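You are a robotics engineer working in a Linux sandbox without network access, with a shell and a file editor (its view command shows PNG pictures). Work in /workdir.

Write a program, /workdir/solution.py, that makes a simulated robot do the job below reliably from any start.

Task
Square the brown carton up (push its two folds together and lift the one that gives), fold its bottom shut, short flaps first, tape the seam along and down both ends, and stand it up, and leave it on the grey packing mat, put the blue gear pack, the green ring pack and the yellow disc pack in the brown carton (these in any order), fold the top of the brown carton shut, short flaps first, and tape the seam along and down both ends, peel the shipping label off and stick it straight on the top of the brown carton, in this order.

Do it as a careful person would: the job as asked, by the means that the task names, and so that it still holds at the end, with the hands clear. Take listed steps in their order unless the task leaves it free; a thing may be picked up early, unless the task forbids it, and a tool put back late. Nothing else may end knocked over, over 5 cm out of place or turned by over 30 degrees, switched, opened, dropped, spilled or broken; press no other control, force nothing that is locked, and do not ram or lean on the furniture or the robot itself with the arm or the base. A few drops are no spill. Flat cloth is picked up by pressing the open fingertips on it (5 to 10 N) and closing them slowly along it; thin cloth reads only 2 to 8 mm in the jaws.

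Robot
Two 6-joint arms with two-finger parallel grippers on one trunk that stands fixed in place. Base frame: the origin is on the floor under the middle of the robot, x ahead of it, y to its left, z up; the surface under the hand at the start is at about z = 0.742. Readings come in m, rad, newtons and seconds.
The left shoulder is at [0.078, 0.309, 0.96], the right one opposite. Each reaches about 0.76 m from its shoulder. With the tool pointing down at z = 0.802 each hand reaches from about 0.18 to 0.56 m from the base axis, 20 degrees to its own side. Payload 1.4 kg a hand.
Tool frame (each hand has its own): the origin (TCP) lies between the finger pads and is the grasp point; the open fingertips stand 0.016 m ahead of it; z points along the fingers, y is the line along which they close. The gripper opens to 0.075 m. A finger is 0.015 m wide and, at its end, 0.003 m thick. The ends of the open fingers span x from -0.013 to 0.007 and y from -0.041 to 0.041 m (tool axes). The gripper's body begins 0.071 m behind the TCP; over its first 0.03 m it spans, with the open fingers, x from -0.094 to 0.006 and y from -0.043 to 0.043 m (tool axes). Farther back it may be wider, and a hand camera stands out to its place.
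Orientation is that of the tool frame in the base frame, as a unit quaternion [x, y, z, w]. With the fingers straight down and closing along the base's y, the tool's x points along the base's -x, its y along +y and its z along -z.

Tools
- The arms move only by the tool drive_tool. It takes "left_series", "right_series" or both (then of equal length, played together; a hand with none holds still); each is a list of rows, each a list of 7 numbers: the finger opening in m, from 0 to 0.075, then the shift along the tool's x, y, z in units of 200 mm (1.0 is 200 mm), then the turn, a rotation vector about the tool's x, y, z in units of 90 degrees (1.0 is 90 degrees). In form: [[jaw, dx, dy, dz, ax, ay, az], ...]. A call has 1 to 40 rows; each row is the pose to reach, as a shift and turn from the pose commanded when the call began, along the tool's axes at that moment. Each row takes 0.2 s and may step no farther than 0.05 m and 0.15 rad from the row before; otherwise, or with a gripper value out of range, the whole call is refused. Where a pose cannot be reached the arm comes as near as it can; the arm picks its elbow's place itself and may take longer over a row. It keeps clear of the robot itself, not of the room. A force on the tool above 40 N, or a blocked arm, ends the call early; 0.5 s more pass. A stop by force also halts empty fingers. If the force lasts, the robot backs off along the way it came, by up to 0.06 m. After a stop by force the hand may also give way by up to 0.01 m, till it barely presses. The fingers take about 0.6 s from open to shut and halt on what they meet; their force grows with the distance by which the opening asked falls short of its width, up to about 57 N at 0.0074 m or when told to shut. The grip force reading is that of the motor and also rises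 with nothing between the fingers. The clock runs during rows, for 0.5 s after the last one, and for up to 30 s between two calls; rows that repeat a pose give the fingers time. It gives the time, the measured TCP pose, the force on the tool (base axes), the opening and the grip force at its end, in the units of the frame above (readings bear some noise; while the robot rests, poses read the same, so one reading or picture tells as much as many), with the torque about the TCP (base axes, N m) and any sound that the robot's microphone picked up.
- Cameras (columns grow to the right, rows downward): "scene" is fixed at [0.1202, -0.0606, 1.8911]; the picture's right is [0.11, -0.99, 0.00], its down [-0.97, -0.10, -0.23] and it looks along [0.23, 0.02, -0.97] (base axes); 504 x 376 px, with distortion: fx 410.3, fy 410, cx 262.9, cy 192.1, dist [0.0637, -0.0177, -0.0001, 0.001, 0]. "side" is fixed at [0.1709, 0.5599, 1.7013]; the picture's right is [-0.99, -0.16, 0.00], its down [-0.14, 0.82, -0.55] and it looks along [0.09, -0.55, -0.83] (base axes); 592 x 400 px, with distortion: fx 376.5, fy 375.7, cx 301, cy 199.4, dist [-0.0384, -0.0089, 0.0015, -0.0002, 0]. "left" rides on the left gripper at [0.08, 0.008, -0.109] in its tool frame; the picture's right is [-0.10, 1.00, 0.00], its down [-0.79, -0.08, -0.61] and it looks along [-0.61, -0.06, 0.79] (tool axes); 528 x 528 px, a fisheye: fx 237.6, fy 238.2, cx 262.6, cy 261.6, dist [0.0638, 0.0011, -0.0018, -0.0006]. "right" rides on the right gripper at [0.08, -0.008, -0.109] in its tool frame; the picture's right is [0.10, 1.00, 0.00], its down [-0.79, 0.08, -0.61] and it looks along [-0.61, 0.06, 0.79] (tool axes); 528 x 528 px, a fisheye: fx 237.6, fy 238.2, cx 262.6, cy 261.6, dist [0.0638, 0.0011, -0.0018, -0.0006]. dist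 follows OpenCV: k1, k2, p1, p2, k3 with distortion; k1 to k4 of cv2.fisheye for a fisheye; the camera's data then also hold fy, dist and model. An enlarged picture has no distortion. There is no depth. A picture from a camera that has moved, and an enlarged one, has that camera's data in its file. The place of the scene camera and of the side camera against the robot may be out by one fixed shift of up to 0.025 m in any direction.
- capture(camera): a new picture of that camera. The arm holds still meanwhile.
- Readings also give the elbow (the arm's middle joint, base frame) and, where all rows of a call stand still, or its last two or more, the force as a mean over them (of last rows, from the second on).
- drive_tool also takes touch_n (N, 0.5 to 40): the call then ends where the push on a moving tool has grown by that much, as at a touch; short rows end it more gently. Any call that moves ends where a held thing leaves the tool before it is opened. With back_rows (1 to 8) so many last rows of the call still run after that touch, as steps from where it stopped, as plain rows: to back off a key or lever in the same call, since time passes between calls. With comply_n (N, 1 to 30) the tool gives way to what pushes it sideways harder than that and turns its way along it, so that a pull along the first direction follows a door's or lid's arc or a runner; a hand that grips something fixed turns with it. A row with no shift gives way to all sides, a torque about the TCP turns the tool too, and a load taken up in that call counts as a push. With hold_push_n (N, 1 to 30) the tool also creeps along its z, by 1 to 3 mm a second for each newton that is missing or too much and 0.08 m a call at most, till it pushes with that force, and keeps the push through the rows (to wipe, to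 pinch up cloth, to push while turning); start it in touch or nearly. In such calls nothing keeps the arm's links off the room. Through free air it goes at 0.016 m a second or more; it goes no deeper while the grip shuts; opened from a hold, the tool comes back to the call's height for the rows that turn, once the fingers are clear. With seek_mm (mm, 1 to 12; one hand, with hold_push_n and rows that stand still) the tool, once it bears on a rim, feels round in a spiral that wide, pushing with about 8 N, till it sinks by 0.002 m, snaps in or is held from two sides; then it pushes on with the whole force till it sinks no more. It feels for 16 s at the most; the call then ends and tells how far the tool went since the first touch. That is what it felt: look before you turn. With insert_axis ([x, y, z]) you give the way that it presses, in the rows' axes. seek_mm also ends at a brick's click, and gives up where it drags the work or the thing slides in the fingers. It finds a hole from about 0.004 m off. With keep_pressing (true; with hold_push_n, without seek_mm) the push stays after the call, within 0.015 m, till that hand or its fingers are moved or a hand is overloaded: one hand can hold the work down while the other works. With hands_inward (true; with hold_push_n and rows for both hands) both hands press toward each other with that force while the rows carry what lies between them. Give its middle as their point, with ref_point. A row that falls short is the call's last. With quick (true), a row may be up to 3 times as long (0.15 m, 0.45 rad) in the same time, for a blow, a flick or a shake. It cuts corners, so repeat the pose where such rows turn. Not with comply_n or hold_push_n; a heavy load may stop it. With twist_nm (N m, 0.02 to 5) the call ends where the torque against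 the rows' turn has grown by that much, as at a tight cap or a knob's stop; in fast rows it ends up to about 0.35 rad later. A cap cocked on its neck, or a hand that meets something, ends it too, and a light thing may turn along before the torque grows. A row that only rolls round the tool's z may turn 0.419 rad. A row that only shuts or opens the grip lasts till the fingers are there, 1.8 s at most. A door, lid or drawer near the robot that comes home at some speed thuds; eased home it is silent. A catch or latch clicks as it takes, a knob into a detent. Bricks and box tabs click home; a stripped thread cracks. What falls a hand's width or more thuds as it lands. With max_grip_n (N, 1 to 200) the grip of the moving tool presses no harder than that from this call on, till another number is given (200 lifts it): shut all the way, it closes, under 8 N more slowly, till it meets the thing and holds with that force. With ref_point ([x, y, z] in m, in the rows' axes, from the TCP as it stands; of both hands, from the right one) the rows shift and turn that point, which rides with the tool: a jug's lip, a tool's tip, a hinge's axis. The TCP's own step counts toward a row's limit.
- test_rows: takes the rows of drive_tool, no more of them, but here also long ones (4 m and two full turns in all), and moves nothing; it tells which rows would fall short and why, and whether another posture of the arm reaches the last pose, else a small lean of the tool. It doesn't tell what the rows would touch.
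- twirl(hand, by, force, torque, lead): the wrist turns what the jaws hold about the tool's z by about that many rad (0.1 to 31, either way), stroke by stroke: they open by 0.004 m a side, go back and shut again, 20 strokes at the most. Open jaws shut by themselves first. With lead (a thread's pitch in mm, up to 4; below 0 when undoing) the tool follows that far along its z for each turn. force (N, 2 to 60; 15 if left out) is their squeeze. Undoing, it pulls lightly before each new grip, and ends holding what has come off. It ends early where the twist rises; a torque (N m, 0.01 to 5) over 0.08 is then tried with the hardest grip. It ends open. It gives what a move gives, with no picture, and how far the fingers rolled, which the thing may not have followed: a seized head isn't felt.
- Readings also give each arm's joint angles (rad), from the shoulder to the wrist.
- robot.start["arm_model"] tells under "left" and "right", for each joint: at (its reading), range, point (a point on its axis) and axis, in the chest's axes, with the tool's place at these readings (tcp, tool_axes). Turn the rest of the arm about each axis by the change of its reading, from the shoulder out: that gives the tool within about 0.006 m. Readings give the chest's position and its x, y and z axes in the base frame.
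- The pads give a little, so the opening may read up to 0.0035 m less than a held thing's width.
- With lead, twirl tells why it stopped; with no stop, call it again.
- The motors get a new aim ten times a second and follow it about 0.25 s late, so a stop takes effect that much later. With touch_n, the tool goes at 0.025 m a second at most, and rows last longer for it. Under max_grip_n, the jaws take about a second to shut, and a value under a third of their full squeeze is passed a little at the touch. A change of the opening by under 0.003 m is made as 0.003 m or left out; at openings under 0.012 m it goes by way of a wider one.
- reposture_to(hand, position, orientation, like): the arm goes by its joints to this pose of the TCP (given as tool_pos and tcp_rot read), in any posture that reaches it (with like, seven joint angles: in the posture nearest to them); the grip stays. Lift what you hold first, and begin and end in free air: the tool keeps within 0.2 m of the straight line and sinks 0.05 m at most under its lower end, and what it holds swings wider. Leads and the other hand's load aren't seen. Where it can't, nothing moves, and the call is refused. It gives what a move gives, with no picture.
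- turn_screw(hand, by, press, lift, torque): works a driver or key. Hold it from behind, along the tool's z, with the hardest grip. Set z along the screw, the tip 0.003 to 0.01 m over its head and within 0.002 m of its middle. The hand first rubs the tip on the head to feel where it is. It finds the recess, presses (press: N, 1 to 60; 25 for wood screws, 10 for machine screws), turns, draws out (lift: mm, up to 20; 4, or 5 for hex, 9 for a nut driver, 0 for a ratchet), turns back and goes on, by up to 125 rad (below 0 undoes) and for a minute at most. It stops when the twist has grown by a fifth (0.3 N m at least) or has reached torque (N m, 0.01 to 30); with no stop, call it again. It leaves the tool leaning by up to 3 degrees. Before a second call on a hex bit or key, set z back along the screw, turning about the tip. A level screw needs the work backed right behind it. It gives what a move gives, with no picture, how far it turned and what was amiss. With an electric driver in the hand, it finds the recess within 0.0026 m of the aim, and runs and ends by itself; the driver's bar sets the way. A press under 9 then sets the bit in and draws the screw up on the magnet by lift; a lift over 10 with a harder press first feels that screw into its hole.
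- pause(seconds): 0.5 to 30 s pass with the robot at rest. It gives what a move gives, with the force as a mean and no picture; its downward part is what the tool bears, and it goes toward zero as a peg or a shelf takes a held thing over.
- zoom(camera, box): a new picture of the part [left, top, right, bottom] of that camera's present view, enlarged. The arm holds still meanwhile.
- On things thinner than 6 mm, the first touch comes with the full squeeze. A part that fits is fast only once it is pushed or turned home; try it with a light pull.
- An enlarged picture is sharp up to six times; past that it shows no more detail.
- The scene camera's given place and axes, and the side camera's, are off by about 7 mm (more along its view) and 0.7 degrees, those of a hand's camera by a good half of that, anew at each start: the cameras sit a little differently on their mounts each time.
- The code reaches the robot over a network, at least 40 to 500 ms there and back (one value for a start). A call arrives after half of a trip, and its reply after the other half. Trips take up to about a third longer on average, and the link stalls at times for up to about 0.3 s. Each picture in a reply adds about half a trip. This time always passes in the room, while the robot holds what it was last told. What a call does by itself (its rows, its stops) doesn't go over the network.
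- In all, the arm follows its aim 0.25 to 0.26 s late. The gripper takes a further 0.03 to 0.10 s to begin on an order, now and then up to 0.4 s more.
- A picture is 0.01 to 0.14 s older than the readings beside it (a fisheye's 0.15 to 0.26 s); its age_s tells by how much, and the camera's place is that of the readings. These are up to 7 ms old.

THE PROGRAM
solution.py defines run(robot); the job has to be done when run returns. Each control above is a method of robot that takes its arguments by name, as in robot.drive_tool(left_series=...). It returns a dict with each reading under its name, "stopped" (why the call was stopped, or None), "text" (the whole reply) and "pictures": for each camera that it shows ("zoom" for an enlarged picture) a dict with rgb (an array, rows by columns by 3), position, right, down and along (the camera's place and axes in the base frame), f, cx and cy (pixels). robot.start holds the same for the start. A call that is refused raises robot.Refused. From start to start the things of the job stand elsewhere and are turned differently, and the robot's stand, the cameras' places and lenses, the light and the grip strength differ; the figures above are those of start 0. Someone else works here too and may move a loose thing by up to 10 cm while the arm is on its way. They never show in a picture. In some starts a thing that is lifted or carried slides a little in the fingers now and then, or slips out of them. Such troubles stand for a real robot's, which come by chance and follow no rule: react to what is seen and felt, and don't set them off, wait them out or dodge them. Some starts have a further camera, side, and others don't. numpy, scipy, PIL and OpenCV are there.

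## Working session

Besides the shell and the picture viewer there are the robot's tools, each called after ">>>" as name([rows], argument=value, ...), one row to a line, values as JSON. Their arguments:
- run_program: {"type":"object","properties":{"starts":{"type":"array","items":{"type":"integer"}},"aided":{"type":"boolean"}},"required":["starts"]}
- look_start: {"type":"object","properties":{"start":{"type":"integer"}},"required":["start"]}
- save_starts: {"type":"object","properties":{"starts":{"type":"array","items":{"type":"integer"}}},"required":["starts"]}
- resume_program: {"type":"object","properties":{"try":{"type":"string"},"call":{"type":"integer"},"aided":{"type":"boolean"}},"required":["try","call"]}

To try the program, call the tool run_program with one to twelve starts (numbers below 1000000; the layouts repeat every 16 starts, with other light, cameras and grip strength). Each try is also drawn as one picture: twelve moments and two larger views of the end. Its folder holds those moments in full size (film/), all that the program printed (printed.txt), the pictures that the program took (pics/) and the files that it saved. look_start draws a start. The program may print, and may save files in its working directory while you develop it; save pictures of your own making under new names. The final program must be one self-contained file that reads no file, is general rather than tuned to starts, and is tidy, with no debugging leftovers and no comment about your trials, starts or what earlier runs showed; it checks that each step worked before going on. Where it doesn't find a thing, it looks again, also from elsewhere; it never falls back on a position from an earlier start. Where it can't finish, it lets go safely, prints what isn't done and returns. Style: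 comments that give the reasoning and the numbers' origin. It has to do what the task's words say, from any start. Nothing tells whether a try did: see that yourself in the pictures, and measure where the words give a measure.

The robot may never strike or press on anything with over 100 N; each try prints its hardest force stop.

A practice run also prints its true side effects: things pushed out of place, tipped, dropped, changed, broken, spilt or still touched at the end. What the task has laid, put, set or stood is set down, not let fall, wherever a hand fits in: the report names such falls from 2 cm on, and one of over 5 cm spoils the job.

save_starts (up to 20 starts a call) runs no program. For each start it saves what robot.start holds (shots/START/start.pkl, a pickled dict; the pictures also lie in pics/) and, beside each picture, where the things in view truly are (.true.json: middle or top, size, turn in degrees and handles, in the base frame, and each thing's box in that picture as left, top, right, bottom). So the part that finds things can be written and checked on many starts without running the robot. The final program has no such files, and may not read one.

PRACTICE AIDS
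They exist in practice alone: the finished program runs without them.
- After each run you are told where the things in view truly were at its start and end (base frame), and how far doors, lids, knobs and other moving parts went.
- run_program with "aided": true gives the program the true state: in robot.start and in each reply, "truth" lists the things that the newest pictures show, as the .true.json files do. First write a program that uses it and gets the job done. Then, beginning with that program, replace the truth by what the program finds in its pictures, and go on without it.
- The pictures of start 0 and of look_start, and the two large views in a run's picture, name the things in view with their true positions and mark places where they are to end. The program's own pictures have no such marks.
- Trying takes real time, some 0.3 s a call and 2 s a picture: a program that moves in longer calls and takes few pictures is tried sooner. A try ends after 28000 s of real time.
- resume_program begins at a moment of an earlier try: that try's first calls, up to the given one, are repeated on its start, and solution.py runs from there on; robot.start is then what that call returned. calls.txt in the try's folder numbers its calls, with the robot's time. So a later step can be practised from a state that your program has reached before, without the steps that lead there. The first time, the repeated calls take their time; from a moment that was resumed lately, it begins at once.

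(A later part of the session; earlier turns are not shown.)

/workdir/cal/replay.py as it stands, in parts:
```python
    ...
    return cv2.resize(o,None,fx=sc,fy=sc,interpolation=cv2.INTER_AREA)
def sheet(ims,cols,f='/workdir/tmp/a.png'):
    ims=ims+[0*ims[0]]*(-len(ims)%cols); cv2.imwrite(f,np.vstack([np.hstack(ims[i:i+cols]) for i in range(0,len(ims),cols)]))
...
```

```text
truly, parts that move: brown carton left bottom flap turns from 90 (shut) to 0 (open) degrees: 0 at the start, 0 to 172 on the way, 89.7 at the end; brown carton front bottom flap turns from 90 (shut) to 0 (open) degrees: 0 at the start, -4.4 to 90.4 on the way, 90 at the end; brown carton left wall turns from 90 (shut) to 0 (open) degrees: 2 at the start, 2 to 90.1 on the way, 87.7 at the end; brown carton back bottom flap turns from 90 (shut) to 0 (open) degrees: 0 at the start, -17.6 to 90.4 on the way, 90 at the end; brown carton left top flap turns from 90 (shut) to 0 (open) degrees: 0 at the start, 0 to 172 on the way, 93.7 at the end; brown carton back wall turns from 90 (shut) to 0 (open) degrees: 178 at the start, 45 to 178 on the way, 92.3 at the end; brown carton front top flap turns from 90 (shut) to 0 (open) degrees: 0 at the start, -15.5 to 90.5 on the way, 90.3 at the end; brown carton right bottom flap turns from 90 (shut) to 0 (open) degrees: -0 at the start, -0.1 to 172 on the way, 89.7 at the end
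The job is done.

start 131: the program ran to its end; ended at 1747 s after 791 calls; force stops 0; side effects: none; picture: runs/114_start131/film.png
truly, at the start (base frame, m): brown carton middle [0.476, -0.088, 0.744], turned -76.0 degrees; grey packing mat top [0.485, -0.2, 0.742], turned -90.0 degrees; blue gear pack middle [0.498, 0.085, 0.754], turned -175.0 degrees; brown carton inside top [0.432, -0.099, 0.82], turned -76.0 degrees; green ring pack middle [0.328, 0.078, 0.755], turned 153.0 degrees; yellow disc pack middle [0.386, 0.29, 0.754], turned -104.0 degrees; shipping label middle [0.665, 0.059, 0.815], turned -75.0 degrees; brown carton left bottom flap middle [0.385, -0.074, 0.75], turned to 0.0 degrees (shut 90.0, open 0.0); brown carton front bottom flap middle [0.389, -0.109, 0.744], turned to 0.0 degrees (shut 90.0, open 0.0); brown carton back bottom flap middle [0.425, -0.255, 0.753], turned to 0.0 degrees (shut 90.0, open 0.0); brown carton left wall middle [0.467, -0.054, 0.75], turned to 2.0 degrees (shut 90.0, open 0.0); brown carton right bottom flap middle [0.437, -0.288, 0.746], turned to -0.0 degrees (shut 90.0, open 0.0); brown carton back wall middle [0.511, -0.234, 0.753], turned to 178.0 degrees (shut 90.0, open 0.0); brown carton left top flap middle [0.55, -0.034, 0.75], turned to 0.0 degrees (shut 90.0, open 0.0); brown carton right wall middle [0.519, -0.268, 0.746], turned to 2.0 degrees (shut 90.0, open 0.0); brown carton front top flap middle [0.562, -0.067, 0.744], turned to 0.0 degrees (shut 90.0, open 0.0)
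truly, at the end (base frame, m): brown carton middle [0.504, -0.15, 0.794], turned -84.0 degrees; grey packing mat top [0.485, -0.2, 0.742], turned -90.0 degrees; blue gear pack middle [0.421, -0.16, 0.763], turned 96.0 degrees; brown carton inside top [0.428, -0.158, 0.75], turned -84.0 degrees; green ring pack middle [0.476, -0.155, 0.764], turned 97.0 degrees; shipping label middle [0.396, -0.168, 0.847], turned -172.0 degrees; brown carton right top flap middle [0.434, -0.234, 0.839], turned to 93.7 degrees (shut 90.0, open 0.0); brown carton right wall middle [0.438, -0.271, 0.794], turned to 88.0 degrees (shut 90.0, open 0.0); red tape gun middle [0.47, -0.542, 0.769], turned 9.0 degrees; brown carton back top flap middle [0.39, -0.166, 0.845], turned to 90.4 degrees (shut 90.0, open 0.0); brown carton back wall middle [0.352, -0.17, 0.794], turned to 92.0 degrees (shut 90.0, open 0.0); brown carton right bottom flap middle [0.434, -0.234, 0.747], turned to 89.7 degrees (shut 90.0, open 0.0); brown carton front top flap middle [0.466, -0.154, 0.845], turned to 90.3 degrees (shut 90.0, open 0.0); brown carton back bottom flap middle [0.39, -0.166, 0.744], turned to 90.0 degrees (shut 90.0, open 0.0); brown carton left top flap middle [0.422, -0.087, 0.839], turned to 93.8 degrees (shut 90.0, open 0.0)
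truly, parts that move: brown carton left bottom flap turns from 90 (shut) to 0 (open) degrees: 0 at the start, 0 to 172 on the way, 89.7 at the end; brown carton front bottom flap turns from 90 (shut) to 0 (open) degrees: 0 at the start, -4.5 to 90.5 on the way, 90 at the end; brown carton back bottom flap turns from 90 (shut) to 0 (open) degrees: 0 at the start, -15.3 to 90.5 on the way, 90 at the end; brown carton left wall turns from 90 (shut) to 0 (open) degrees: 2 at the start, 2 to 135 on the way, 88 at the end; brown carton right bottom flap turns from 90 (shut) to 0 (open) degrees: -0 at the start, -0.1 to 172 on the way, 89.7 at the end; brown carton back wall turns from 90 (shut) to 0 (open) degrees: 178 at the start, 45 to 178 on the way, 92 at the end; brown carton left top flap turns from 90 (shut) to 0 (open) degrees: 0 at the start, 0 to 172 on the way, 93.8 at the end; brown carton right wall turns from 90 (shut) to 0 (open) degrees: 2 at the start, 2 to 135 on the way, 88 at the end
The job is done.

start 137: the program ran to its end; ended at 1613 s after 779 calls; force stops 0; side effects: none; picture: runs/114_start137/film.png
truly, at the start (base frame, m): brown carton middle [0.424, -0.124, 0.744], turned -101.0 degrees; grey packing mat top [0.435, -0.25, 0.742], turned -90.0 degrees; blue gear pack middle [0.388, 0.226, 0.754], turned 88.0 degrees; brown carton inside top [0.381, -0.115, 0.82], turned -101.0 degrees; green ring pack middle [0.467, 0.17, 0.755], turned -90.0 degrees; yellow disc pack middle [0.546, 0.175, 0.754], turned 166.0 degrees; shipping label middle [0.531, 0.06, 0.815], turned -90.0 degrees; brown carton left bottom flap middle [0.348, -0.073, 0.75], turned to 0.0 degrees (shut 90.0, open 0.0); brown carton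 front bottom flap middle [0.337, -0.107, 0.744], turned to 0.0 degrees (shut 90.0, open 0.0); brown carton left wall middle [0.431, -0.089, 0.75], turned to 2.0 degrees (shut 90.0, open 0.0); brown carton back bottom flap middle [0.309, -0.254, 0.753], turned to 0.0 degrees (shut 90.0, open 0.0); brown carton back wall middle [0.396, -0.271, 0.753], turned to 178.0 degrees (shut 90.0, open 0.0); brown carton left top flap middle [0.514, -0.105, 0.75], turned to 0.0 degrees (shut 90.0, open 0.0); brown carton right bottom flap middle [0.306, -0.289, 0.746], turned to -0.0 degrees (shut 90.0, open 0.0); brown carton front top flap middle [0.512, -0.14, 0.744], turned to 0.0 degrees (shut 90.0, open 0.0); brown carton right wall middle [0.389, -0.305, 0.746], turned to 2.0 degrees (shut 90.0, open 0.0)
truly, at the end (base frame, m): brown carton middle [0.516, -0.152, 0.794], turned -85.0 degrees; grey packing mat top [0.435, -0.25, 0.742], turned -90.0 degrees; blue gear pack middle [0.433, -0.16, 0.763], turned 94.0 degrees; brown carton inside top [0.44, -0.159, 0.75], turned -85.0 degrees; yellow disc pack middle [0.432, -0.161, 0.791], turned -175.0 degrees; shipping label middle [0.478, -0.163, 0.847], turned -176.0 degrees; red tape gun middle [0.422, -0.593, 0.769], turned 10.0 degrees; brown carton right top flap middle [0.445, -0.235, 0.839], turned to 93.4 degrees (shut 90.0, open 0.0); brown carton right wall middle [0.449, -0.272, 0.794], turned to 88.2 degrees (shut 90.0, open 0.0); brown carton back top flap middle [0.401, -0.167, 0.845], turned to 90.2 degrees (shut 90.0, open 0.0); brown carton back wall middle [0.363, -0.17, 0.794], turned to 91.8 degrees (shut 90.0, open 0.0); brown carton right bottom flap middle [0.445, -0.235, 0.747], turned to 89.7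 degrees (shut 90.0, open 0.0); brown carton front top flap middle [0.478, -0.155, 0.845], turned to 90.4 degrees (shut 90.0, open 0.0); brown carton back bottom flap middle [0.401, -0.167, 0.744], turned to 90.0 degrees (shut 90.0, open 0.0)
truly, parts that move: brown carton left bottom flap turns from 90 (shut) to 0 (open) degrees: 0 at the start, 0 to 172 on the way, 89.7 at the end; brown carton front bottom flap turns from 90 (shut) to 0 (open) degrees: 0 at the start, -4.6 to 90.4 on the way, 90 at the end; brown carton left wall turns from 90 (shut) to 0 (open) degrees: 2 at the start, 2 to 135 on the way, 88.2 at the end; brown carton back bottom flap turns from 90 (shut) to 0 (open) degrees: 0 at the start, -18.2 to 90.5 on the way, 90 at the end; brown carton back wall turns from 90 (shut) to 0 (open) degrees: 178 at the start, 45 to 178 on the way, 91.8 at the end; brown carton left top flap turns from 90 (shut) to 0 (open) degrees: 0 at the start, 0 to 172 on the way, 93.5 at the end; brown carton right bottom flap turns from 90 (shut) to 0 (open) degrees: -0 at the start, -0.1 to 172 on the way, 89.7 at the end; brown carton front top flap turns from 90 (shut) to 0 (open) degrees: 0 at the start, -16 to 90.5 on the way, 90.4 at the end
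The job is done.

start 139: the program ran to its end; ended at 1399 s after 689 calls; force stops 0; side effects: none; picture: runs/114_start139/film.png
truly, at the start (base frame, m): brown carton middle [0.435, -0.175, 0.744], turned -90.0 degrees; grey packing mat top [0.435, -0.25, 0.742], turned -90.0 degrees; blue gear pack middle [0.463, 0.026, 0.754], turned 147.0 degrees; brown carton inside top [0.39, -0.175, 0.82], turned -90.0 degrees; green ring pack middle [0.295, 0.127, 0.755], turned 146.0 degrees; yellow disc pack middle [0.442, 0.16, 0.754], turned -160.0 degrees; shipping label middle [0.531, 0.06, 0.815], turned -90.0 degrees; brown carton back bottom flap middle [0.346, -0.325, 0.753], turned to 0.0 degrees (shut 90.0, open 0.0); brown carton front bottom flap middle [0.346, -0.175, 0.744], turned to 0.0 degrees (shut 90.0, open 0.0); brown carton back wall middle [0.435, -0.325, 0.753], turned to 178.0 degrees (shut 90.0, open 0.0); brown carton left bottom flap middle [0.35, -0.14, 0.75], turned to 0.0 degrees (shut 90.0, open 0.0); brown carton left wall middle [0.435, -0.14, 0.75], turned to 2.0 degrees (shut 90.0, open 0.0); brown carton right bottom flap middle [0.35, -0.36, 0.746], turned to -0.0 degrees (shut 90.0, open 0.0); brown carton right wall middle [0.435, -0.36, 0.746], turned to 2.0 degrees (shut 90.0, open 0.0); brown carton back top flap middle [0.524, -0.325, 0.753], turned to 0.0 degrees (shut 90.0, open 0.0); brown carton front top flap middle [0.524, -0.175, 0.744], turned to 0.0 degrees (shut 90.0, open 0.0)
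truly, at the end (base frame, m): brown carton middle [0.508, -0.158, 0.794], turned -85.0 degrees; grey packing mat top [0.435, -0.25, 0.742], turned -90.0 degrees; blue gear pack middle [0.427, -0.169, 0.763], turned 94.0 degrees; brown carton inside top [0.431, -0.165, 0.75], turned -85.0 degrees; green ring pack middle [0.483, -0.163, 0.764], turned -85.0 degrees; yellow disc pack middle [0.425, -0.166, 0.791], turned -85.0 degrees; shipping label middle [0.465, -0.173, 0.847], turned -177.0 degrees; red tape gun middle [0.422, -0.592, 0.769], turned 9.0 degrees; brown carton right top flap middle [0.437, -0.242, 0.839], turned to 92.8 degrees (shut 90.0, open 0.0); brown carton right wall middle [0.442, -0.28, 0.794], turned to 87.4 degrees (shut 90.0, open 0.0); brown carton back top flap middle [0.394, -0.175, 0.845], turned to 90.0 degrees (shut 90.0, open 0.0); brown carton back wall middle [0.356, -0.179, 0.794], turned to 92.6 degrees (shut 90.0, open 0.0); brown carton right bottom flap middle [0.437, -0.242, 0.747], turned to 89.7 degrees (shut 90.0, open 0.0); brown carton front top flap middle [0.47, -0.162, 0.845], turned to 90.4 degrees (shut 90.0, open 0.0); brown carton back bottom flap middle [0.394, -0.175, 0.744], turned to 90.0 degrees (shut 90.0, open 0.0); brown carton left top flap middle [0.427, -0.095, 0.84], turned to 92.0 degrees (shut 90.0, open 0.0)
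truly, parts that move: brown carton back bottom flap turns from 90 (shut) to 0 (open) degrees: 0 at the start, -22.3 to 90.4 on the way, 90 at the end; brown carton front bottom flap turns from 90 (shut) to 0 (open) degrees: 0 at the start, -4.9 to 90.4 on the way, 90 at the end; brown carton back wall turns from 90 (shut) to 0 (open) degrees: 178 at the start, 45 to 178 on the way, 92.6 at the end; brown carton left bottom flap turns from 90 (shut) to 0 (open) degrees: 0 at the start, 0 to 172 on the way, 89.7 at the end; brown carton left wall turns from 90 (shut) to 0 (open) degrees: 2 at the start, 2 to 92.4 on the way, 87.4 at the end; brown carton right bottom flap turns from 90 (shut) to 0 (open) degrees: -0 at the start, -0 to 172 on the way, 89.7 at the end; brown carton right wall turns from 90 (shut) to 0 (open) degrees: 2 at the start, 2 to 135 on the way, 87.4 at the end; brown carton back top flap turns from 90 (shut) to 0 (open) degrees: 0 at the start, 0 to 90.4 on the way, 90 at the end
The job is done.

start 132: the program ran to its end; ended at 1799 s after 864 calls; force stops 0; side effects: none; picture: runs/114_start132/film.png
truly, at the start (base frame, m): brown carton middle [0.564, -0.257, 0.744], turned -126.0 degrees; grey packing mat top [0.585, -0.25, 0.742], turned -90.0 degrees; blue gear pack middle [0.452, 0.23, 0.754], turned -51.0 degrees; brown carton inside top [0.528, -0.231, 0.82], turned -126.0 degrees; green ring pack middle [0.476, 0.001, 0.756], turned 156.0 degrees; yellow disc pack middle [0.484, 0.089, 0.754], turned 75.0 degrees; shipping label middle [0.686, 0.073, 0.815], turned -78.0 degrees; brown carton back bottom flap middle [0.405, -0.327, 0.753], turned to 0.0 degrees (shut 90.0, open 0.0); brown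 carton front bottom flap middle [0.492, -0.205, 0.744], turned to 0.0 degrees (shut 90.0, open 0.0); brown carton left bottom flap middle [0.516, -0.179, 0.75], turned to 0.0 degrees (shut 90.0, open 0.0); brown carton right bottom flap middle [0.387, -0.358, 0.746], turned to -0.0 degrees (shut 90.0, open 0.0); brown carton back wall middle [0.477, -0.379, 0.753], turned to 178.0 degrees (shut 90.0, open 0.0); brown carton left wall middle [0.585, -0.229, 0.75], turned to 2.0 degrees (shut 90.0, open 0.0); brown carton back top flap middle [0.549, -0.431, 0.753], turned to 0.0 degrees (shut 90.0, open 0.0); brown carton front top flap middle [0.636, -0.309, 0.744], turned to 0.0 degrees (shut 90.0, open 0.0); brown carton left top flap middle [0.654, -0.278, 0.75], turned to 0.0 degrees (shut 90.0, open 0.0)
truly, at the end (base frame, m): brown carton middle [0.588, -0.163, 0.794], turned -86.0 degrees; grey packing mat top [0.585, -0.25, 0.742], turned -90.0 degrees; blue gear pack middle [0.501, -0.173, 0.763], turned -85.0 degrees; brown carton inside top [0.511, -0.168, 0.75], turned -86.0 degrees; green ring pack middle [0.559, -0.169, 0.764], turned 93.0 degrees; yellow disc pack middle [0.502, -0.168, 0.791], turned -86.0 degrees; shipping label middle [0.459, -0.189, 0.848], turned -166.0 degrees; brown carton right top flap middle [0.515, -0.245, 0.839], turned to 92.6 degrees (shut 90.0, open 0.0); brown carton right wall middle [0.519, -0.283, 0.794], turned to 87.4 degrees (shut 90.0, open 0.0); brown carton back top flap middle [0.473, -0.178, 0.845], turned to 90.4 degrees (shut 90.0, open 0.0); brown carton back wall middle [0.435, -0.18, 0.794], turned to 92.6 degrees (shut 90.0, open 0.0); red tape gun middle [0.573, -0.593, 0.769], turned 9.0 degrees
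truly, parts that move: brown carton back bottom flap turns from 90 (shut) to 0 (open) degrees: 0 at the start, -22.7 to 90.4 on the way, 90 at the end; brown carton front bottom flap turns from 90 (shut) to 0 (open) degrees: 0 at the start, -5.1 to 90.4 on the way, 90 at the end; brown carton left bottom flap turns from 90 (shut) to 0 (open) degrees: 0 at the start, 0 to 172 on the way, 89.7 at the end; brown carton right bottom flap turns from 90 (shut) to 0 (open) degrees: -0 at the start, -0.6 to 172 on the way, 89.7 at the end; brown carton back wall turns from 90 (shut) to 0 (open) degrees: 178 at the start, 45 to 178 on the way, 92.6 at the end; brown carton left wall turns from 90 (shut) to 0 (open) degrees: 2 at the start, 2 to 135 on the way, 87.4 at the end; brown carton back top flap turns from 90 (shut) to 0 (open) degrees: 0 at the start, 0 to 90.4 on the way, 90.4 at the end; brown carton front top flap turns from 90 (shut) to 0 (open) degrees: 0 at the start, -19 to 90.4 on the way, 90.2 at the end
Trouble with the step 'stick the label on': the right hand has no room to peel the label.
The job is done.

start 133: the program ran to its end; ended at 2081 s after 993 calls; force stops 0; side effects: none; picture: runs/114_start133/film.png
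truly, at the start (base frame, m): brown carton middle [0.535, -0.275, 0.744], turned -90.0 degrees; grey packing mat top [0.535, -0.35, 0.742], turned -90.0 degrees; blue gear pack middle [0.576, -0.059, 0.754], turned 70.0 degrees; brown carton inside top [0.49, -0.275, 0.82], turned -90.0 degrees; green ring pack middle [0.374, -0.03, 0.755], turned 34.0 degrees; yellow disc pack middle [0.514, 0.106, 0.754], turned 22.0 degrees; shipping label middle [0.631, -0.04, 0.815], turned -90.0 degrees; brown carton left bottom flap middle [0.45, -0.24, 0.75], turned to 0.0 degrees (shut 90.0, open 0.0); brown carton front bottom flap middle [0.446, -0.275, 0.744], turned to 0.0 degrees (shut 90.0, open 0.0); brown carton back bottom flap middle [0.446, -0.425, 0.753], turned to 0.0 degrees (shut 90.0, open 0.0); brown carton left wall middle [0.535, -0.24, 0.75], turned to 2.0 degrees (shut 90.0, open 0.0); brown carton right bottom flap middle [0.45, -0.46, 0.746], turned to -0.0 degrees (shut 90.0, open 0.0); brown carton back wall middle [0.535, -0.425, 0.753], turned to 178.0 degrees (shut 90.0, open 0.0); brown carton left top flap middle [0.62, -0.24, 0.75], turned to 0.0 degrees (shut 90.0, open 0.0); brown carton right wall middle [0.535, -0.46, 0.746], turned to 2.0 degrees (shut 90.0, open 0.0); brown carton front top flap middle [0.624, -0.275, 0.744], turned to 0.0 degrees (shut 90.0, open 0.0)
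truly, at the end (base frame, m): brown carton middle [0.537, -0.251, 0.794], turned -84.0 degrees; grey packing mat top [0.535, -0.35, 0.742], turned -90.0 degrees; blue gear pack middle [0.455, -0.259, 0.763], turned 95.0 degrees; brown carton inside top [0.461, -0.258, 0.75], turned -84.0 degrees; green ring pack middle [0.511, -0.253, 0.764], turned 96.0 degrees; yellow disc pack middle [0.453, -0.253, 0.791], turned 95.0 degrees; shipping label middle [0.422, -0.266, 0.847], turned -176.0 degrees; brown carton right top flap middle [0.468, -0.333, 0.839], turned to 92.8 degrees (shut 90.0, open 0.0); brown carton back top flap middle [0.422, -0.264, 0.845], turned to 90.4 degrees (shut 90.0, open 0.0); brown carton right wall middle [0.472, -0.37, 0.794], turned to 89.3 degrees (shut 90.0, open 0.0); brown carton back wall middle [0.384, -0.268, 0.794], turned to 90.7 degrees (shut 90.0, open 0.0); brown carton front top flap middle [0.499, -0.255, 0.845], turned to 90.3 degrees (shut 90.0, open 0.0); brown carton right bottom flap middle [0.468, -0.332, 0.747], turned to 89.7 degrees (shut 90.0, open 0.0); brown carton back bottom flap middle [0.422, -0.264, 0.744], turned to 90.0 degrees (shut 90.0, open 0.0); brown carton left top flap middle [0.454, -0.186, 0.84], turned to 92.4 degrees (shut 90.0, open 0.0); brown carton front bottom flap middle [0.499, -0.255, 0.744], turned to 90.0 degrees (shut 90.0, open 0.0)
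truly, parts that move: brown carton left bottom flap turns from 90 (shut) to 0 (open) degrees: 0 at the start, 0 to 172 on the way, 89.7 at the end; brown carton front bottom flap turns from 90 (shut) to 0 (open) degrees: 0 at the start, -5.1 to 90.5 on the way, 90 at the end; brown carton back bottom flap turns from 90 (shut) to 0 (open) degrees: 0 at the start, -15.2 to 90.5 on the way, 90 at the end; brown carton left wall turns from 90 (shut) to 0 (open) degrees: 2 at the start, 2 to 93.7 on the way, 89.3 at the end; brown carton right bottom flap turns from 90 (shut) to 0 (open) degrees: -0 at the start, -0 to 172 on the way, 89.7 at the end; brown carton back wall turns from 90 (shut) to 0 (open) degrees: 178 at the start, 45 to 178 on the way, 90.7 at the end; brown carton left top flap turns from 90 (shut) to 0 (open) degrees: 0 at the start, -12.9 to 172 on the way, 92.4 at the end; brown carton right wall turns from 90 (shut) to 0 (open) degrees: 2 at the start, 2 to 135 on the way, 89.3 at the end
Trouble with the step 'tape the bottom': a move was cut short (stopped in row 36 (right hand): the held thing left the tool; the commanded pose is now the measured one).
Trouble with the step 'tape the bottom': the gun is not to be seen.
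The job is done.

start 134: the program ran to its end; ended at 1847 s after 876 calls; force stops 0; side effects: none; picture: runs/114_start134/film.png
truly, at the start (base frame, m): grey packing mat top [0.385, -0.25, 0.742], turned -90.0 degrees; blue gear pack middle [0.365, 0.194, 0.754], turned -23.0 degrees; brown carton inside top [0.38, -0.178, 0.82], turned -172.0 degrees; green ring pack middle [0.233, 0.035, 0.755], turned -68.0 degrees; yellow disc pack middle [0.452, 0.069, 0.754], turned 3.0 degrees; shipping label middle [0.55, 0.064, 0.815], turned -101.0 degrees; brown carton left wall middle [0.42, -0.217, 0.75], turned to 2.0 degrees (shut 90.0, open 0.0); brown carton left top flap middle [0.432, -0.302, 0.75], turned to 0.0 degrees (shut 90.0, open 0.0); brown carton front top flap middle [0.397, -0.31, 0.744], turned to 0.0 degrees (shut 90.0, open 0.0); brown carton left bottom flap middle [0.409, -0.133, 0.75], turned to 0.0 degrees (shut 90.0, open 0.0); brown carton front bottom flap middle [0.374, -0.134, 0.744], turned to 0.0 degrees (shut 90.0, open 0.0); brown carton back wall middle [0.237, -0.242, 0.753], turned to 178.0 degrees (shut 90.0, open 0.0); brown carton back top flap middle [0.249, -0.33, 0.753], turned to 0.0 degrees (shut 90.0, open 0.0); brown carton back bottom flap middle [0.225, -0.154, 0.753], turned to 0.0 degrees (shut 90.0, open 0.0); leaflet middle [0.707, -0.406, 0.873], turned -94.0 degrees; red tape gun middle [0.369, -0.591, 0.769], turned 10.0 degrees
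truly, at the end (base frame, m): brown carton middle [0.51, -0.162, 0.794], turned -86.0 degrees; grey packing mat top [0.385, -0.25, 0.742], turned -90.0 degrees; brown carton inside top [0.434, -0.168, 0.75], turned -86.0 degrees; green ring pack middle [0.485, -0.172, 0.764], turned 94.0 degrees; yellow disc pack middle [0.426, -0.166, 0.791], turned -177.0 degrees; shipping label middle [0.465, -0.172, 0.847], turned -177.0 degrees; red tape gun middle [0.375, -0.592, 0.769], turned 11.0 degrees; brown carton right top flap middle [0.438, -0.244, 0.84], turned to 91.8 degrees (shut 90.0, open 0.0); brown carton right wall middle [0.442, -0.282, 0.794], turned to 87.4 degrees (shut 90.0, open 0.0); brown carton back top flap middle [0.396, -0.177, 0.845], turned to 90.0 degrees (shut 90.0, open 0.0); brown carton back wall middle [0.358, -0.18, 0.794], turned to 92.6 degrees (shut 90.0, open 0.0); brown carton front top flap middle [0.472, -0.165, 0.845], turned to 90.3 degrees (shut 90.0, open 0.0); brown carton back bottom flap middle [0.396, -0.177, 0.744], turned to 90.0 degrees (shut 90.0, open 0.0)
truly, parts that move: brown carton left wall turns from 90 (shut) to 0 (open) degrees: 2 at the start, 2 to 135 on the way, 87.4 at the end; brown carton left top flap turns from 90 (shut) to 0 (open) degrees: 0 at the start, 0 to 172 on the way, 91.3 at the end; brown carton front top flap turns from 90 (shut) to 0 (open) degrees: 0 at the start, -20.5 to 90.4 on the way, 90.3 at the end; brown carton left bottom flap turns from 90 (shut) to 0 (open) degrees: 0 at the start, -0.3 to 172 on the way, 89.7 at the end; brown carton front bottom flap turns from 90 (shut) to 0 (open) degrees: 0 at the start, -5.4 to 90.4 on the way, 90 at the end; brown carton back wall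 turns from 90 (shut) to 0 (open) degrees: 178 at the start, 45 to 178 on the way, 92.6 at the end; brown carton back top flap turns from 90 (shut) to 0 (open) degrees: 0 at the start, 0 to 90.3 on the way, 90 at the end; brown carton back bottom flap turns from 90 (shut) to 0 (open) degrees: 0 at the start, -22.7 to 90.4 on the way, 90 at the end
Trouble with the step 'tape the bottom': a move was cut short (stopped in row 40 (right hand): the held thing left the tool; the commanded pose is now the measured one).
Trouble with the step 'put the yellow pack in': the yellow pack wasn't caught.
Trouble with the step 'tape the top': a move was cut short (stopped in row 13 (right hand): the held thing left the tool; the commanded pose is now the measured one).
The job is done.

start 135: the program ran to its end; ended at 2209 s after 1083 calls; force stops 1, the hardest at 40 N; side effects: none; picture: runs/114_start135/film.png
truly, at the start (base frame, m): brown carton middle [0.526, -0.276, 0.744], turned -77.0 degrees; grey packing mat top [0.585, -0.3, 0.742], turned -90.0 degrees; blue gear pack middle [0.556, 0.147, 0.754], turned 41.0 degrees; brown carton inside top [0.483, -0.286, 0.82], turned -77.0 degrees; green ring pack middle [0.411, 0.105, 0.755], turned -96.0 degrees; yellow disc pack middle [0.506, -0.044, 0.754], turned 150.0 degrees; shipping label middle [0.747, 0.015, 0.815], turned -85.0 degrees; brown carton left bottom flap middle [0.435, -0.261, 0.75], turned to 0.0 degrees (shut 90.0, open 0.0); brown carton front bottom flap middle [0.439, -0.296, 0.744], turned to 0.0 degrees (shut 90.0, open 0.0); brown carton left wall middle [0.518, -0.242, 0.75], turned to 2.0 degrees (shut 90.0, open 0.0); brown carton back bottom flap middle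 [0.473, -0.442, 0.753], turned to 0.0 degrees (shut 90.0, open 0.0); brown carton left top flap middle [0.601, -0.223, 0.75], turned to 0.0 degrees (shut 90.0, open 0.0); brown carton front top flap middle [0.613, -0.256, 0.744], turned to 0.0 degrees (shut 90.0, open 0.0); brown carton right bottom flap middle [0.485, -0.475, 0.746], turned to -0.0 degrees (shut 90.0, open 0.0); brown carton back wall middle [0.56, -0.422, 0.753], turned to 178.0 degrees (shut 90.0, open 0.0); brown carton right wall middle [0.567, -0.457, 0.746], turned to 2.0 degrees (shut 90.0, open 0.0)
truly, at the end (base frame, m): brown carton middle [0.582, -0.203, 0.794], turned -84.0 degrees; grey packing mat top [0.585, -0.3, 0.742], turned -90.0 degrees; blue gear pack middle [0.501, -0.211, 0.763], turned -85.0 degrees; brown carton inside top [0.506, -0.21, 0.75], turned -84.0 degrees; yellow disc pack middle [0.499, -0.216, 0.791], turned -176.0 degrees; shipping label middle [0.682, -0.023, 0.815], turned -69.0 degrees; red tape gun middle [0.432, -0.612, 0.769], turned 38.0 degrees; brown carton right top flap middle [0.512, -0.287, 0.84], turned to 91.9 degrees (shut 90.0, open 0.0); brown carton back top flap middle [0.468, -0.22, 0.845], turned to 90.3 degrees (shut 90.0, open 0.0); brown carton right wall middle [0.517, -0.325, 0.794], turned to 87.6 degrees (shut 90.0, open 0.0); brown carton back wall middle [0.43, -0.224, 0.794], turned to 92.4 degrees (shut 90.0, open 0.0); brown carton right bottom flap middle [0.512, -0.287, 0.747], turned to 89.7 degrees (shut 90.0, open 0.0); brown carton front top flap middle [0.544, -0.206, 0.845], turned to 90.0 degrees (shut 90.0, open 0.0); brown carton back bottom flap middle [0.468, -0.22, 0.744], turned to 90.0 degrees (shut 90.0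, open 0.0); brown carton left top flap middle [0.5, -0.14, 0.841], turned to 90.0 degrees (shut 90.0, open 0.0)
truly, parts that move: brown carton left bottom flap turns from 90 (shut) to 0 (open) degrees: 0 at the start, 0 to 172 on the way, 89.7 at the end; brown carton front bottom flap turns from 90 (shut) to 0 (open) degrees: 0 at the start, -4.3 to 90.4 on the way, 90 at the end; brown carton left wall turns from 90 (shut) to 0 (open) degrees: 2 at the start, 2 to 135 on the way, 87.6 at the end; brown carton back bottom flap turns from 90 (shut) to 0 (open) degrees: 0 at the start, -18.1 to 90.4 on the way, 90 at the end; brown carton left top flap turns from 90 (shut) to 0 (open) degrees: 0 at the start, -0.2 to 169.7 on the way, 90 at the end; brown carton front top flap turns from 90 (shut) to 0 (open) degrees: 0 at the start, -15.5 to 90.3 on the way, 90 at the end; brown carton right bottom flap turns from 90 (shut) to 0 (open) degrees: -0 at the start, -0.4 to 172 on the way, 89.7 at the end; brown carton back wall turns from 90 (shut) to 0 (open) degrees: 178 at the start, 45 to 178 on the way, 92.4 at the end
Trouble with the step 'put the blue pack in': the blue pack is no longer where it was.
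Trouble with the step 'tape the top': a move was cut short (stopped in row 4 (left hand): the arm was blocked (hand on something outside); the commanded pose is now the measured one).
Trouble with the step 'stick the label on': a move was cut short (stopped in row 1 (left hand): the force on the tool passed its limit at 40 N (the readings are from after the stop); the commanded pose is now the measured one).
Trouble with the step 'stick the label on': the feeder is no longer where it was.
Trouble with the step 'stick the label on': the feeder is no longer where it was.
Not done: stick the label on; leave the carton on the mat; put the gun back

start 140: the program ran to its end; ended at 1596 s after 757 calls; force stops 0; side effects: none; picture: runs/114_start140/film.png
truly, at the start (base frame, m): brown carton middle [0.498, -0.217, 0.744], turned -96.0 degrees; grey packing mat top [0.485, -0.25, 0.742], turned -90.0 degrees; blue gear pack middle [0.542, 0.076, 0.754], turned -101.0 degrees; brown carton inside top [0.454, -0.212, 0.82], turned -96.0 degrees; green ring pack middle [0.363, 0.034, 0.755], turned 170.0 degrees; yellow disc pack middle [0.438, 0.191, 0.754], turned 176.0 degrees; shipping label middle [0.657, -0.007, 0.815], turned -94.0 degrees; brown carton front bottom flap middle [0.41, -0.208, 0.744], turned to 0.0 degrees (shut 90.0, open 0.0); brown carton left bottom flap middle [0.417, -0.173, 0.75], turned to 0.0 degrees (shut 90.0, open 0.0); brown carton back bottom flap middle [0.395, -0.357, 0.753], turned to 0.0 degrees (shut 90.0, open 0.0); brown carton left wall middle [0.501, -0.182, 0.75], turned to 2.0 degrees (shut 90.0, open 0.0); brown carton back wall middle [0.483, -0.366, 0.753], turned to 178.0 degrees (shut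 90.0, open 0.0); brown carton front top flap middle [0.586, -0.226, 0.744], turned to 0.0 degrees (shut 90.0, open 0.0); brown carton left top flap middle [0.586, -0.19, 0.75], turned to 0.0 degrees (shut 90.0, open 0.0); brown carton back top flap middle [0.572, -0.375, 0.753], turned to 0.0 degrees (shut 90.0, open 0.0); red tape gun middle [0.469, -0.591, 0.769], turned 10.0 degrees
truly, at the end (base frame, m): brown carton middle [0.515, -0.157, 0.794], turned -86.0 degrees; grey packing mat top [0.485, -0.25, 0.742], turned -90.0 degrees; blue gear pack middle [0.434, -0.161, 0.763], turned 94.0 degrees; brown carton inside top [0.439, -0.163, 0.75], turned -86.0 degrees; green ring pack middle [0.49, -0.161, 0.764], turned 94.0 degrees; shipping label middle [0.476, -0.172, 0.847], turned -175.0 degrees; brown carton right top flap middle [0.443, -0.24, 0.839], turned to 93.4 degrees (shut 90.0, open 0.0); brown carton right wall middle [0.448, -0.278, 0.794], turned to 87.4 degrees (shut 90.0, open 0.0); red tape gun middle [0.469, -0.591, 0.769], turned 9.0 degrees; brown carton back top flap middle [0.401, -0.172, 0.845], turned to 90.0 degrees (shut 90.0, open 0.0); brown carton back wall middle [0.363, -0.175, 0.794], turned to 92.6 degrees (shut 90.0, open 0.0); brown carton front top flap middle [0.477, -0.16, 0.845], turned to 90.3 degrees (shut 90.0, open 0.0); brown carton back bottom flap middle [0.401, -0.172, 0.744], turned to 90.0 degrees (shut 90.0, open 0.0)
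truly, parts that move: brown carton front bottom flap turns from 90 (shut) to 0 (open) degrees: 0 at the start, -5.2 to 90.4 on the way, 90 at the end; brown carton left bottom flap turns from 90 (shut) to 0 (open) degrees: 0 at the start, 0 to 172 on the way, 89.7 at the end; brown carton back bottom flap turns from 90 (shut) to 0 (open) degrees: 0 at the start, -20.6 to 90.5 on the way, 90 at the end; brown carton left wall turns from 90 (shut) to 0 (open) degrees: 2 at the start, 2 to 135 on the way, 87.4 at the end; brown carton back wall turns from 90 (shut) to 0 (open) degrees: 178 at the start, 45 to 178 on the way, 92.6 at the end; brown carton front top flap turns from 90 (shut) to 0 (open) degrees: 0 at the start, -17.5 to 90.4 on the way, 90.3 at the end; brown carton left top flap turns from 90 (shut) to 0 (open) degrees: 0 at the start, 0 to 172 on the way, 92.4 at the end; brown carton back top flap turns from 90 (shut) to 0 (open) degrees: 0 at the start, 0 to 90.4 on the way, 90 at the end
The job is done.

start 141: the program ran to its end; ended at 1400 s after 705 calls; force stops 0; side effects: none; picture: runs/114_start141/film.png
truly, at the start (base frame, m): brown carton middle [0.42, -0.147, 0.744], turned -59.0 degrees; grey packing mat top [0.485, -0.2, 0.742], turned -90.0 degrees; blue gear pack middle [0.314, 0.051, 0.754], turned -2.0 degrees; brown carton inside top [0.382, -0.17, 0.82], turned -59.0 degrees; green ring pack middle [0.345, 0.146, 0.755], turned 172.0 degrees; yellow disc pack middle [0.505, 0.108, 0.754], turned 177.0 degrees; shipping label middle [0.577, 0.144, 0.815], turned -62.0 degrees; brown carton left bottom flap middle [0.329, -0.161, 0.75], turned to 0.0 degrees (shut 90.0, open 0.0); brown carton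 left wall middle [0.402, -0.117, 0.75], turned to 2.0 degrees (shut 90.0, open 0.0); brown carton front bottom flap middle [0.344, -0.193, 0.744], turned to 0.0 degrees (shut 90.0, open 0.0); brown carton left top flap middle [0.475, -0.073, 0.75], turned to 0.0 degrees (shut 90.0, open 0.0); brown carton front top flap middle [0.496, -0.101, 0.744], turned to 0.0 degrees (shut 90.0, open 0.0); brown carton back bottom flap middle [0.422, -0.322, 0.753], turned to 0.0 degrees (shut 90.0, open 0.0); brown carton back wall middle [0.498, -0.276, 0.753], turned to 178.0 degrees (shut 90.0, open 0.0); brown carton right bottom flap middle [0.443, -0.35, 0.746], turned to -0.0 degrees (shut 90.0, open 0.0); brown carton back top flap middle [0.574, -0.23, 0.753], turned to 0.0 degrees (shut 90.0, open 0.0)
truly, at the end (base frame, m): brown carton middle [0.515, -0.163, 0.794], turned -85.0 degrees; grey packing mat top [0.485, -0.2, 0.742], turned -90.0 degrees; blue gear pack middle [0.431, -0.173, 0.763], turned 95.0 degrees; brown carton inside top [0.438, -0.17, 0.75], turned -85.0 degrees; green ring pack middle [0.489, -0.166, 0.764], turned 95.0 degrees; yellow disc pack middle [0.429, -0.169, 0.791], turned 95.0 degrees; shipping label middle [0.404, -0.183, 0.847], turned -172.0 degrees; brown carton right top flap middle [0.444, -0.247, 0.839], turned to 92.7 degrees (shut 90.0, open 0.0); red tape gun middle [0.471, -0.542, 0.769], turned 10.0 degrees; brown carton right wall middle [0.449, -0.285, 0.794], turned to 87.7 degrees (shut 90.0, open 0.0); brown carton back top flap middle [0.4, -0.18, 0.845], turned to 90.4 degrees (shut 90.0, open 0.0); brown carton back wall middle [0.362, -0.183, 0.794], turned to 92.3 degrees (shut 90.0, open 0.0); brown carton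 right bottom flap middle [0.444, -0.247, 0.747], turned to 89.7 degrees (shut 90.0, open 0.0); brown carton front top flap middle [0.477, -0.167, 0.845], turned to 90.2 degrees (shut 90.0, open 0.0); brown carton back bottom flap middle [0.4, -0.18, 0.744], turned to 90.0 degrees (shut 90.0, open 0.0); brown carton left top flap middle [0.433, -0.1, 0.84], turned to 92.3 degrees (shut 90.0, open 0.0)
truly, parts that move: brown carton left bottom flap turns from 90 (shut) to 0 (open) degrees: 0 at the start, 0 to 172 on the way, 89.7 at the end; brown carton left wall turns from 90 (shut) to 0 (open) degrees: 2 at the start, 2 to 135 on the way, 87.7 at the end; brown carton front bottom flap turns from 90 (shut) to 0 (open) degrees: 0 at the start, -4.6 to 90.4 on the way, 90 at the end; brown carton left top flap turns from 90 (shut) to 0 (open) degrees: 0 at the start, 0 to 172 on the way, 92.3 at the end; brown carton front top flap turns from 90 (shut) to 0 (open) degrees: 0 at the start, -18.8 to 90.4 on the way, 90.2 at the end; brown carton back bottom flap turns from 90 (shut) to 0 (open) degrees: 0 at the start, -18.7 to 90.4 on the way, 90 at the end; brown carton back wall turns from 90 (shut) to 0 (open) degrees: 178 at the start, 45 to 178 on the way, 92.3 at the end; brown carton right bottom flap turns from 90 (shut) to 0 (open) degrees: -0 at the start, -0 to 172 on the way, 89.7 at the end
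The job is done.
```

```bash
cd /workdir; cmp solution.py final_114.py && echo same; ls runs | tail -14 | tr '\n' ' '; ls runs/114_start135/film | tr '\n' ' '; tail -5 runs/114_start135/calls.txt; cat mont.py
```

```text
same
113_start126 113_start127 114_start128 114_start129 114_start130 114_start131 114_start132 114_start133 114_start134 114_start135 114_start137 114_start139 114_start140 114_start141 00_0s.png 01_68s.png 02_120s.png 03_201s.png 04_313s.png 05_485s.png 06_783s.png 07_975s.png 08_1210s.png 09_1505s.png 10_1855s.png 11_2209s.png 1079 2198.2 s drive_tool
1080 2202.0 s drive_tool
1081 2205.0 s drive_tool
1082 2206.0 s drive_tool
1083 2208.8 s drive_tool
import sys, cv2, numpy as np
# usage: mont.py out cols scale files...
out=sys.argv[1]; cols=int(sys.argv[2]); sc=float(sys.argv[3]); fs=sys.argv[4:]
ims=[cv2.imread(f) for f in fs]
ims=[cv2.resize(i,None,fx=sc,fy=sc,interpolation=cv2.INTER_AREA if sc<1 else cv2.INTER_CUBIC) for i in ims]
H=max(i.shape[0] for i in ims); W=max(i.shape[1] for i in ims)
rows=(len(ims)+cols-1)//cols
M=np.zeros((rows*H,cols*W,3),np.uint8)
for k,(i,f) in enumerate(zip(ims,fs)):
    r,c=divmod(k,cols); M[r*H:r*H+i.shape[0],c*W:c*W+i.shape[1]]=i
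    cv2.putText(M,f.split('/')[-1][:-4],(c*W+3,r*H+14),0,0.5,(0,255,255),1)
cv2.imwrite(out,M)
```

View /workdir/runs/114_start135/film.png

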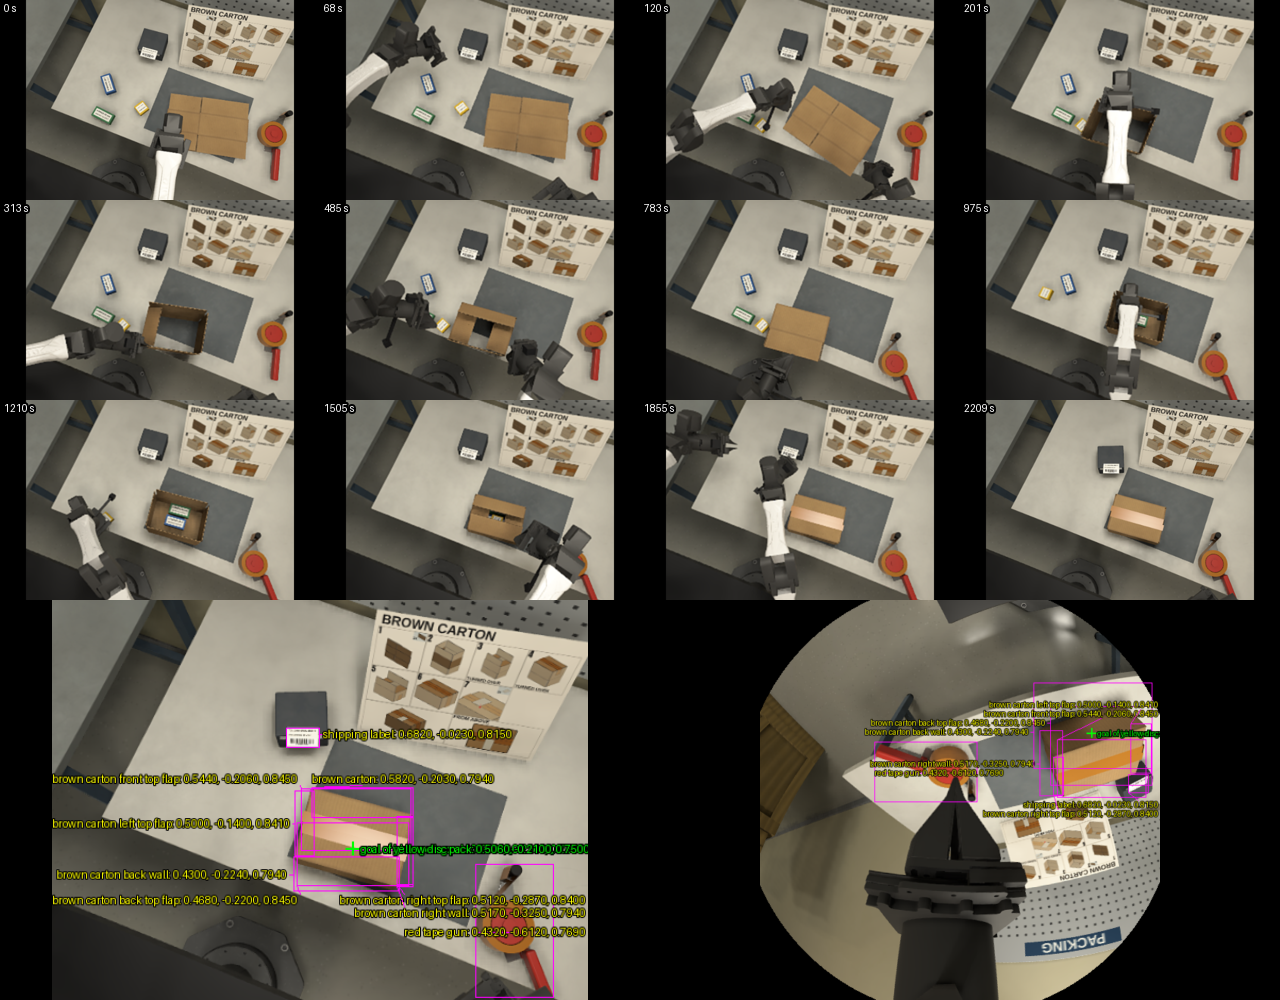

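```bash
cd /workdir; python3 - <<'E'
import cv2,glob,numpy as np
ims=[]
for s in (128,130,129,131,137,139,132,133,134,135,140,141):
    f=sorted(glob.glob('runs/114_start%d/film/*.png'%s))[-1]; i=cv2.imread(f); h,w=i.shape[:2]
    i=cv2.resize(i[int(.15*h):int(.95*h),int(.25*w):int(.85*w)],(390,390),interpolation=cv2.INTER_CUBIC); cv2.putText(i,str(s),(4,20),0,.7,(0,255,255),2); ims.append(i)
cv2.imwrite('tmp/a.png',np.vstack([np.hstack(ims[k:k+4]) for k in (0,4,8)]))
E
awk '$2>1780' runs/114_start135/calls.txt | awk '{printf "%s:%s:%s ", $1,int($2),substr($4,1,1)}'; echo; ls runs/114_start135/pics | grep png | sort -n | tail -32 | tr '\n' ' '; echo;  ls runs/114_start132/pics | grep png | sort -n | tail -14 | tr '\n' ' '; awk '$2>1560' runs/114_start132/calls.txt | awk '{printf "%s:%s:%s ", $1,int($2),substr($4,1,1)}'
```

```text
905:1780:d 906:1781:d 907:1783:d 908:1786:d 909:1787:d 910:1789:d 911:1790:d 912:1791:d 913:1795:d 914:1796:d 915:1798:d 916:1804:d 917:1809:d 918:1811:d 919:1814:d 920:1818:d 921:1821:d 922:1825:d 923:1828:d 924:1834:d 925:1834:c 926:1838:d 927:1838:c 928:1845:d 929:1847:d 930:1847:c 931:1850:d 932:1850:c 933:1855:d 934:1855:c 935:1861:d 936:1861:c 937:1865:d 938:1865:c 939:1869:d 940:1869:c 941:1872:d 942:1878:d 943:1878:c 944:1880:d 945:1881:d 946:1883:d 947:1889:d 948:1890:d 949:1891:d 950:1894:d 951:1895:c 952:1898:d 953:1898:c 954:1903:d 955:1903:c 956:1908:d 957:1908:c 958:1914:d 959:1914:c 960:1917:d 961:1917:c 962:1920:d 963:1926:d 964:1927:c 965:1928:d 966:1930:d 967:1932:d 968:1937:d 969:1938:d 970:1939:d 971:1942:d 972:1942:c 973:1945:d 974:1945:c 975:1951:d 976:1951:c 977:1957:d 978:1962:d 979:1962:c 980:1964:d 981:1965:d 982:1966:d 983:1967:d 984:1968:d 985:1969:d 986:1971:d 987:1972:d 988:1974:d 989:1975:d 990:1981:d 991:1981:c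 992:1983:d 993:1984:d 994:1985:d 995:1986:d 996:1987:d 997:1989:d 998:1992:d 999:1993:d 1000:1995:d 1001:1996:d 1002:1998:d 1003:2001:d 1004:2003:d 1005:2004:d 1006:2010:d 1007:2014:d 1008:2017:d 1009:2020:d 1010:2024:d 1011:2027:d 1012:2031:d 1013:2034:d 1014:2040:d 1015:2040:c 1016:2044:d 1017:2044:c 1018:2050:d 1019:2052:d 1020:2052:c 1021:2055:d 1022:2055:c 1023:2062:d 1024:2068:d 1025:2068:c 1026:2070:d 1027:2071:d 1028:2072:d 1029:2073:d 1030:2075:d 1031:2077:d 1032:2080:d 1033:2082:d 1034:2083:d 1035:2084:d 1036:2086:d 1037:2089:d 1038:2091:d 1039:2092:d 1040:2098:d 1041:2102:d 1042:2105:d 1043:2108:d 1044:2111:d 1045:2114:d 1046:2118:d 1047:2121:d 1048:2127:d 1049:2127:c 1050:2129:d 1051:2129:c 1052:2135:d 1053:2137:d 1054:2137:c 1055:2140:d 1056:2140:c 1057:2146:d 1058:2153:d 1059:2153:c 1060:2155:d 1061:2156:d 1062:2157:d 1063:2158:d 1064:2159:d 1065:2161:d 1066:2163:d 1067:2165:d 1068:2166:d 1069:2167:d 1070:2169:d 1071:2172:d 1072:2174:d 1073:2175:d 1074:2182:d 1075:2186:d 1076:2188:d 1077:2191:d 1078:2195:d 1079:2198:d 1080:2202:d 1081:2205:d 1082:2206:d 1083:2208:d 
965_left.png 989_left.png 991_right.png 994_right.png 996_right.png 999_left.png 1001_left.png 1003_right.png 1005_left.png 1008_left.png 1016_right.png 1018_right.png 1020_left.png 1022_left.png 1024_right.png 1026_left.png 1029_left.png 1037_right.png 1039_right.png 1041_left.png 1045_left.png 1057_left.png 1081_left.png 1083_right.png 1086_right.png 1088_right.png 1092_left.png 1116_left.png 1118_right.png 1121_right.png 1123_right.png 1126_left.png 
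858_right.png 860_left.png 862_left.png 864_right.png 866_left.png 869_left.png 881_left.png 902_left.png 904_right.png 907_right.png 909_right.png 911_right.png 916_right.png 928_right.png 760:1561:d 761:1564:d 762:1570:d 763:1570:c 764:1574:d 765:1574:c 766:1580:d 767:1582:d 768:1582:c 769:1585:d 770:1586:c 771:1590:d 772:1590:c 773:1595:d 774:1595:c 775:1598:d 776:1598:c 777:1605:d 778:1606:c 779:1608:d 780:1610:d 781:1612:d 782:1617:d 783:1620:d 784:1621:d 785:1624:d 786:1624:c 787:1630:d 788:1630:c 789:1635:d 790:1635:c 791:1640:d 792:1640:c 793:1646:d 794:1646:c 795:1650:d 796:1650:c 797:1655:d 798:1655:c 799:1658:d 800:1658:c 801:1667:d 802:1667:c 803:1672:d 804:1676:d 805:1676:c 806:1677:d 807:1679:d 808:1680:d 809:1681:d 810:1682:d 811:1684:d 812:1686:d 813:1687:d 814:1688:d 815:1694:d 816:1694:c 817:1696:d 818:1698:d 819:1699:d 820:1703:d 821:1704:d 822:1706:d 823:1707:d 824:1709:d 825:1712:d 826:1714:d 827:1715:d 828:1721:d 829:1725:d 830:1728:d 831:1731:d 832:1735:d 833:1738:d 834:1742:d 835:1745:d 836:1751:d 837:1751:c 838:1754:d 839:1754:c 840:1760:d 841:1762:d 842:1762:c 843:1766:d 844:1766:c 845:1770:d 846:1770:c 847:1772:d 848:1773:d 849:1775:d 850:1777:d 851:1777:c 852:1780:d 853:1782:d 854:1783:d 855:1784:d 856:1785:d 857:1786:d 858:1788:d 859:1790:d 860:1792:d 861:1794:d 862:1794:c 863:1795:d 864:1798:d 
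```

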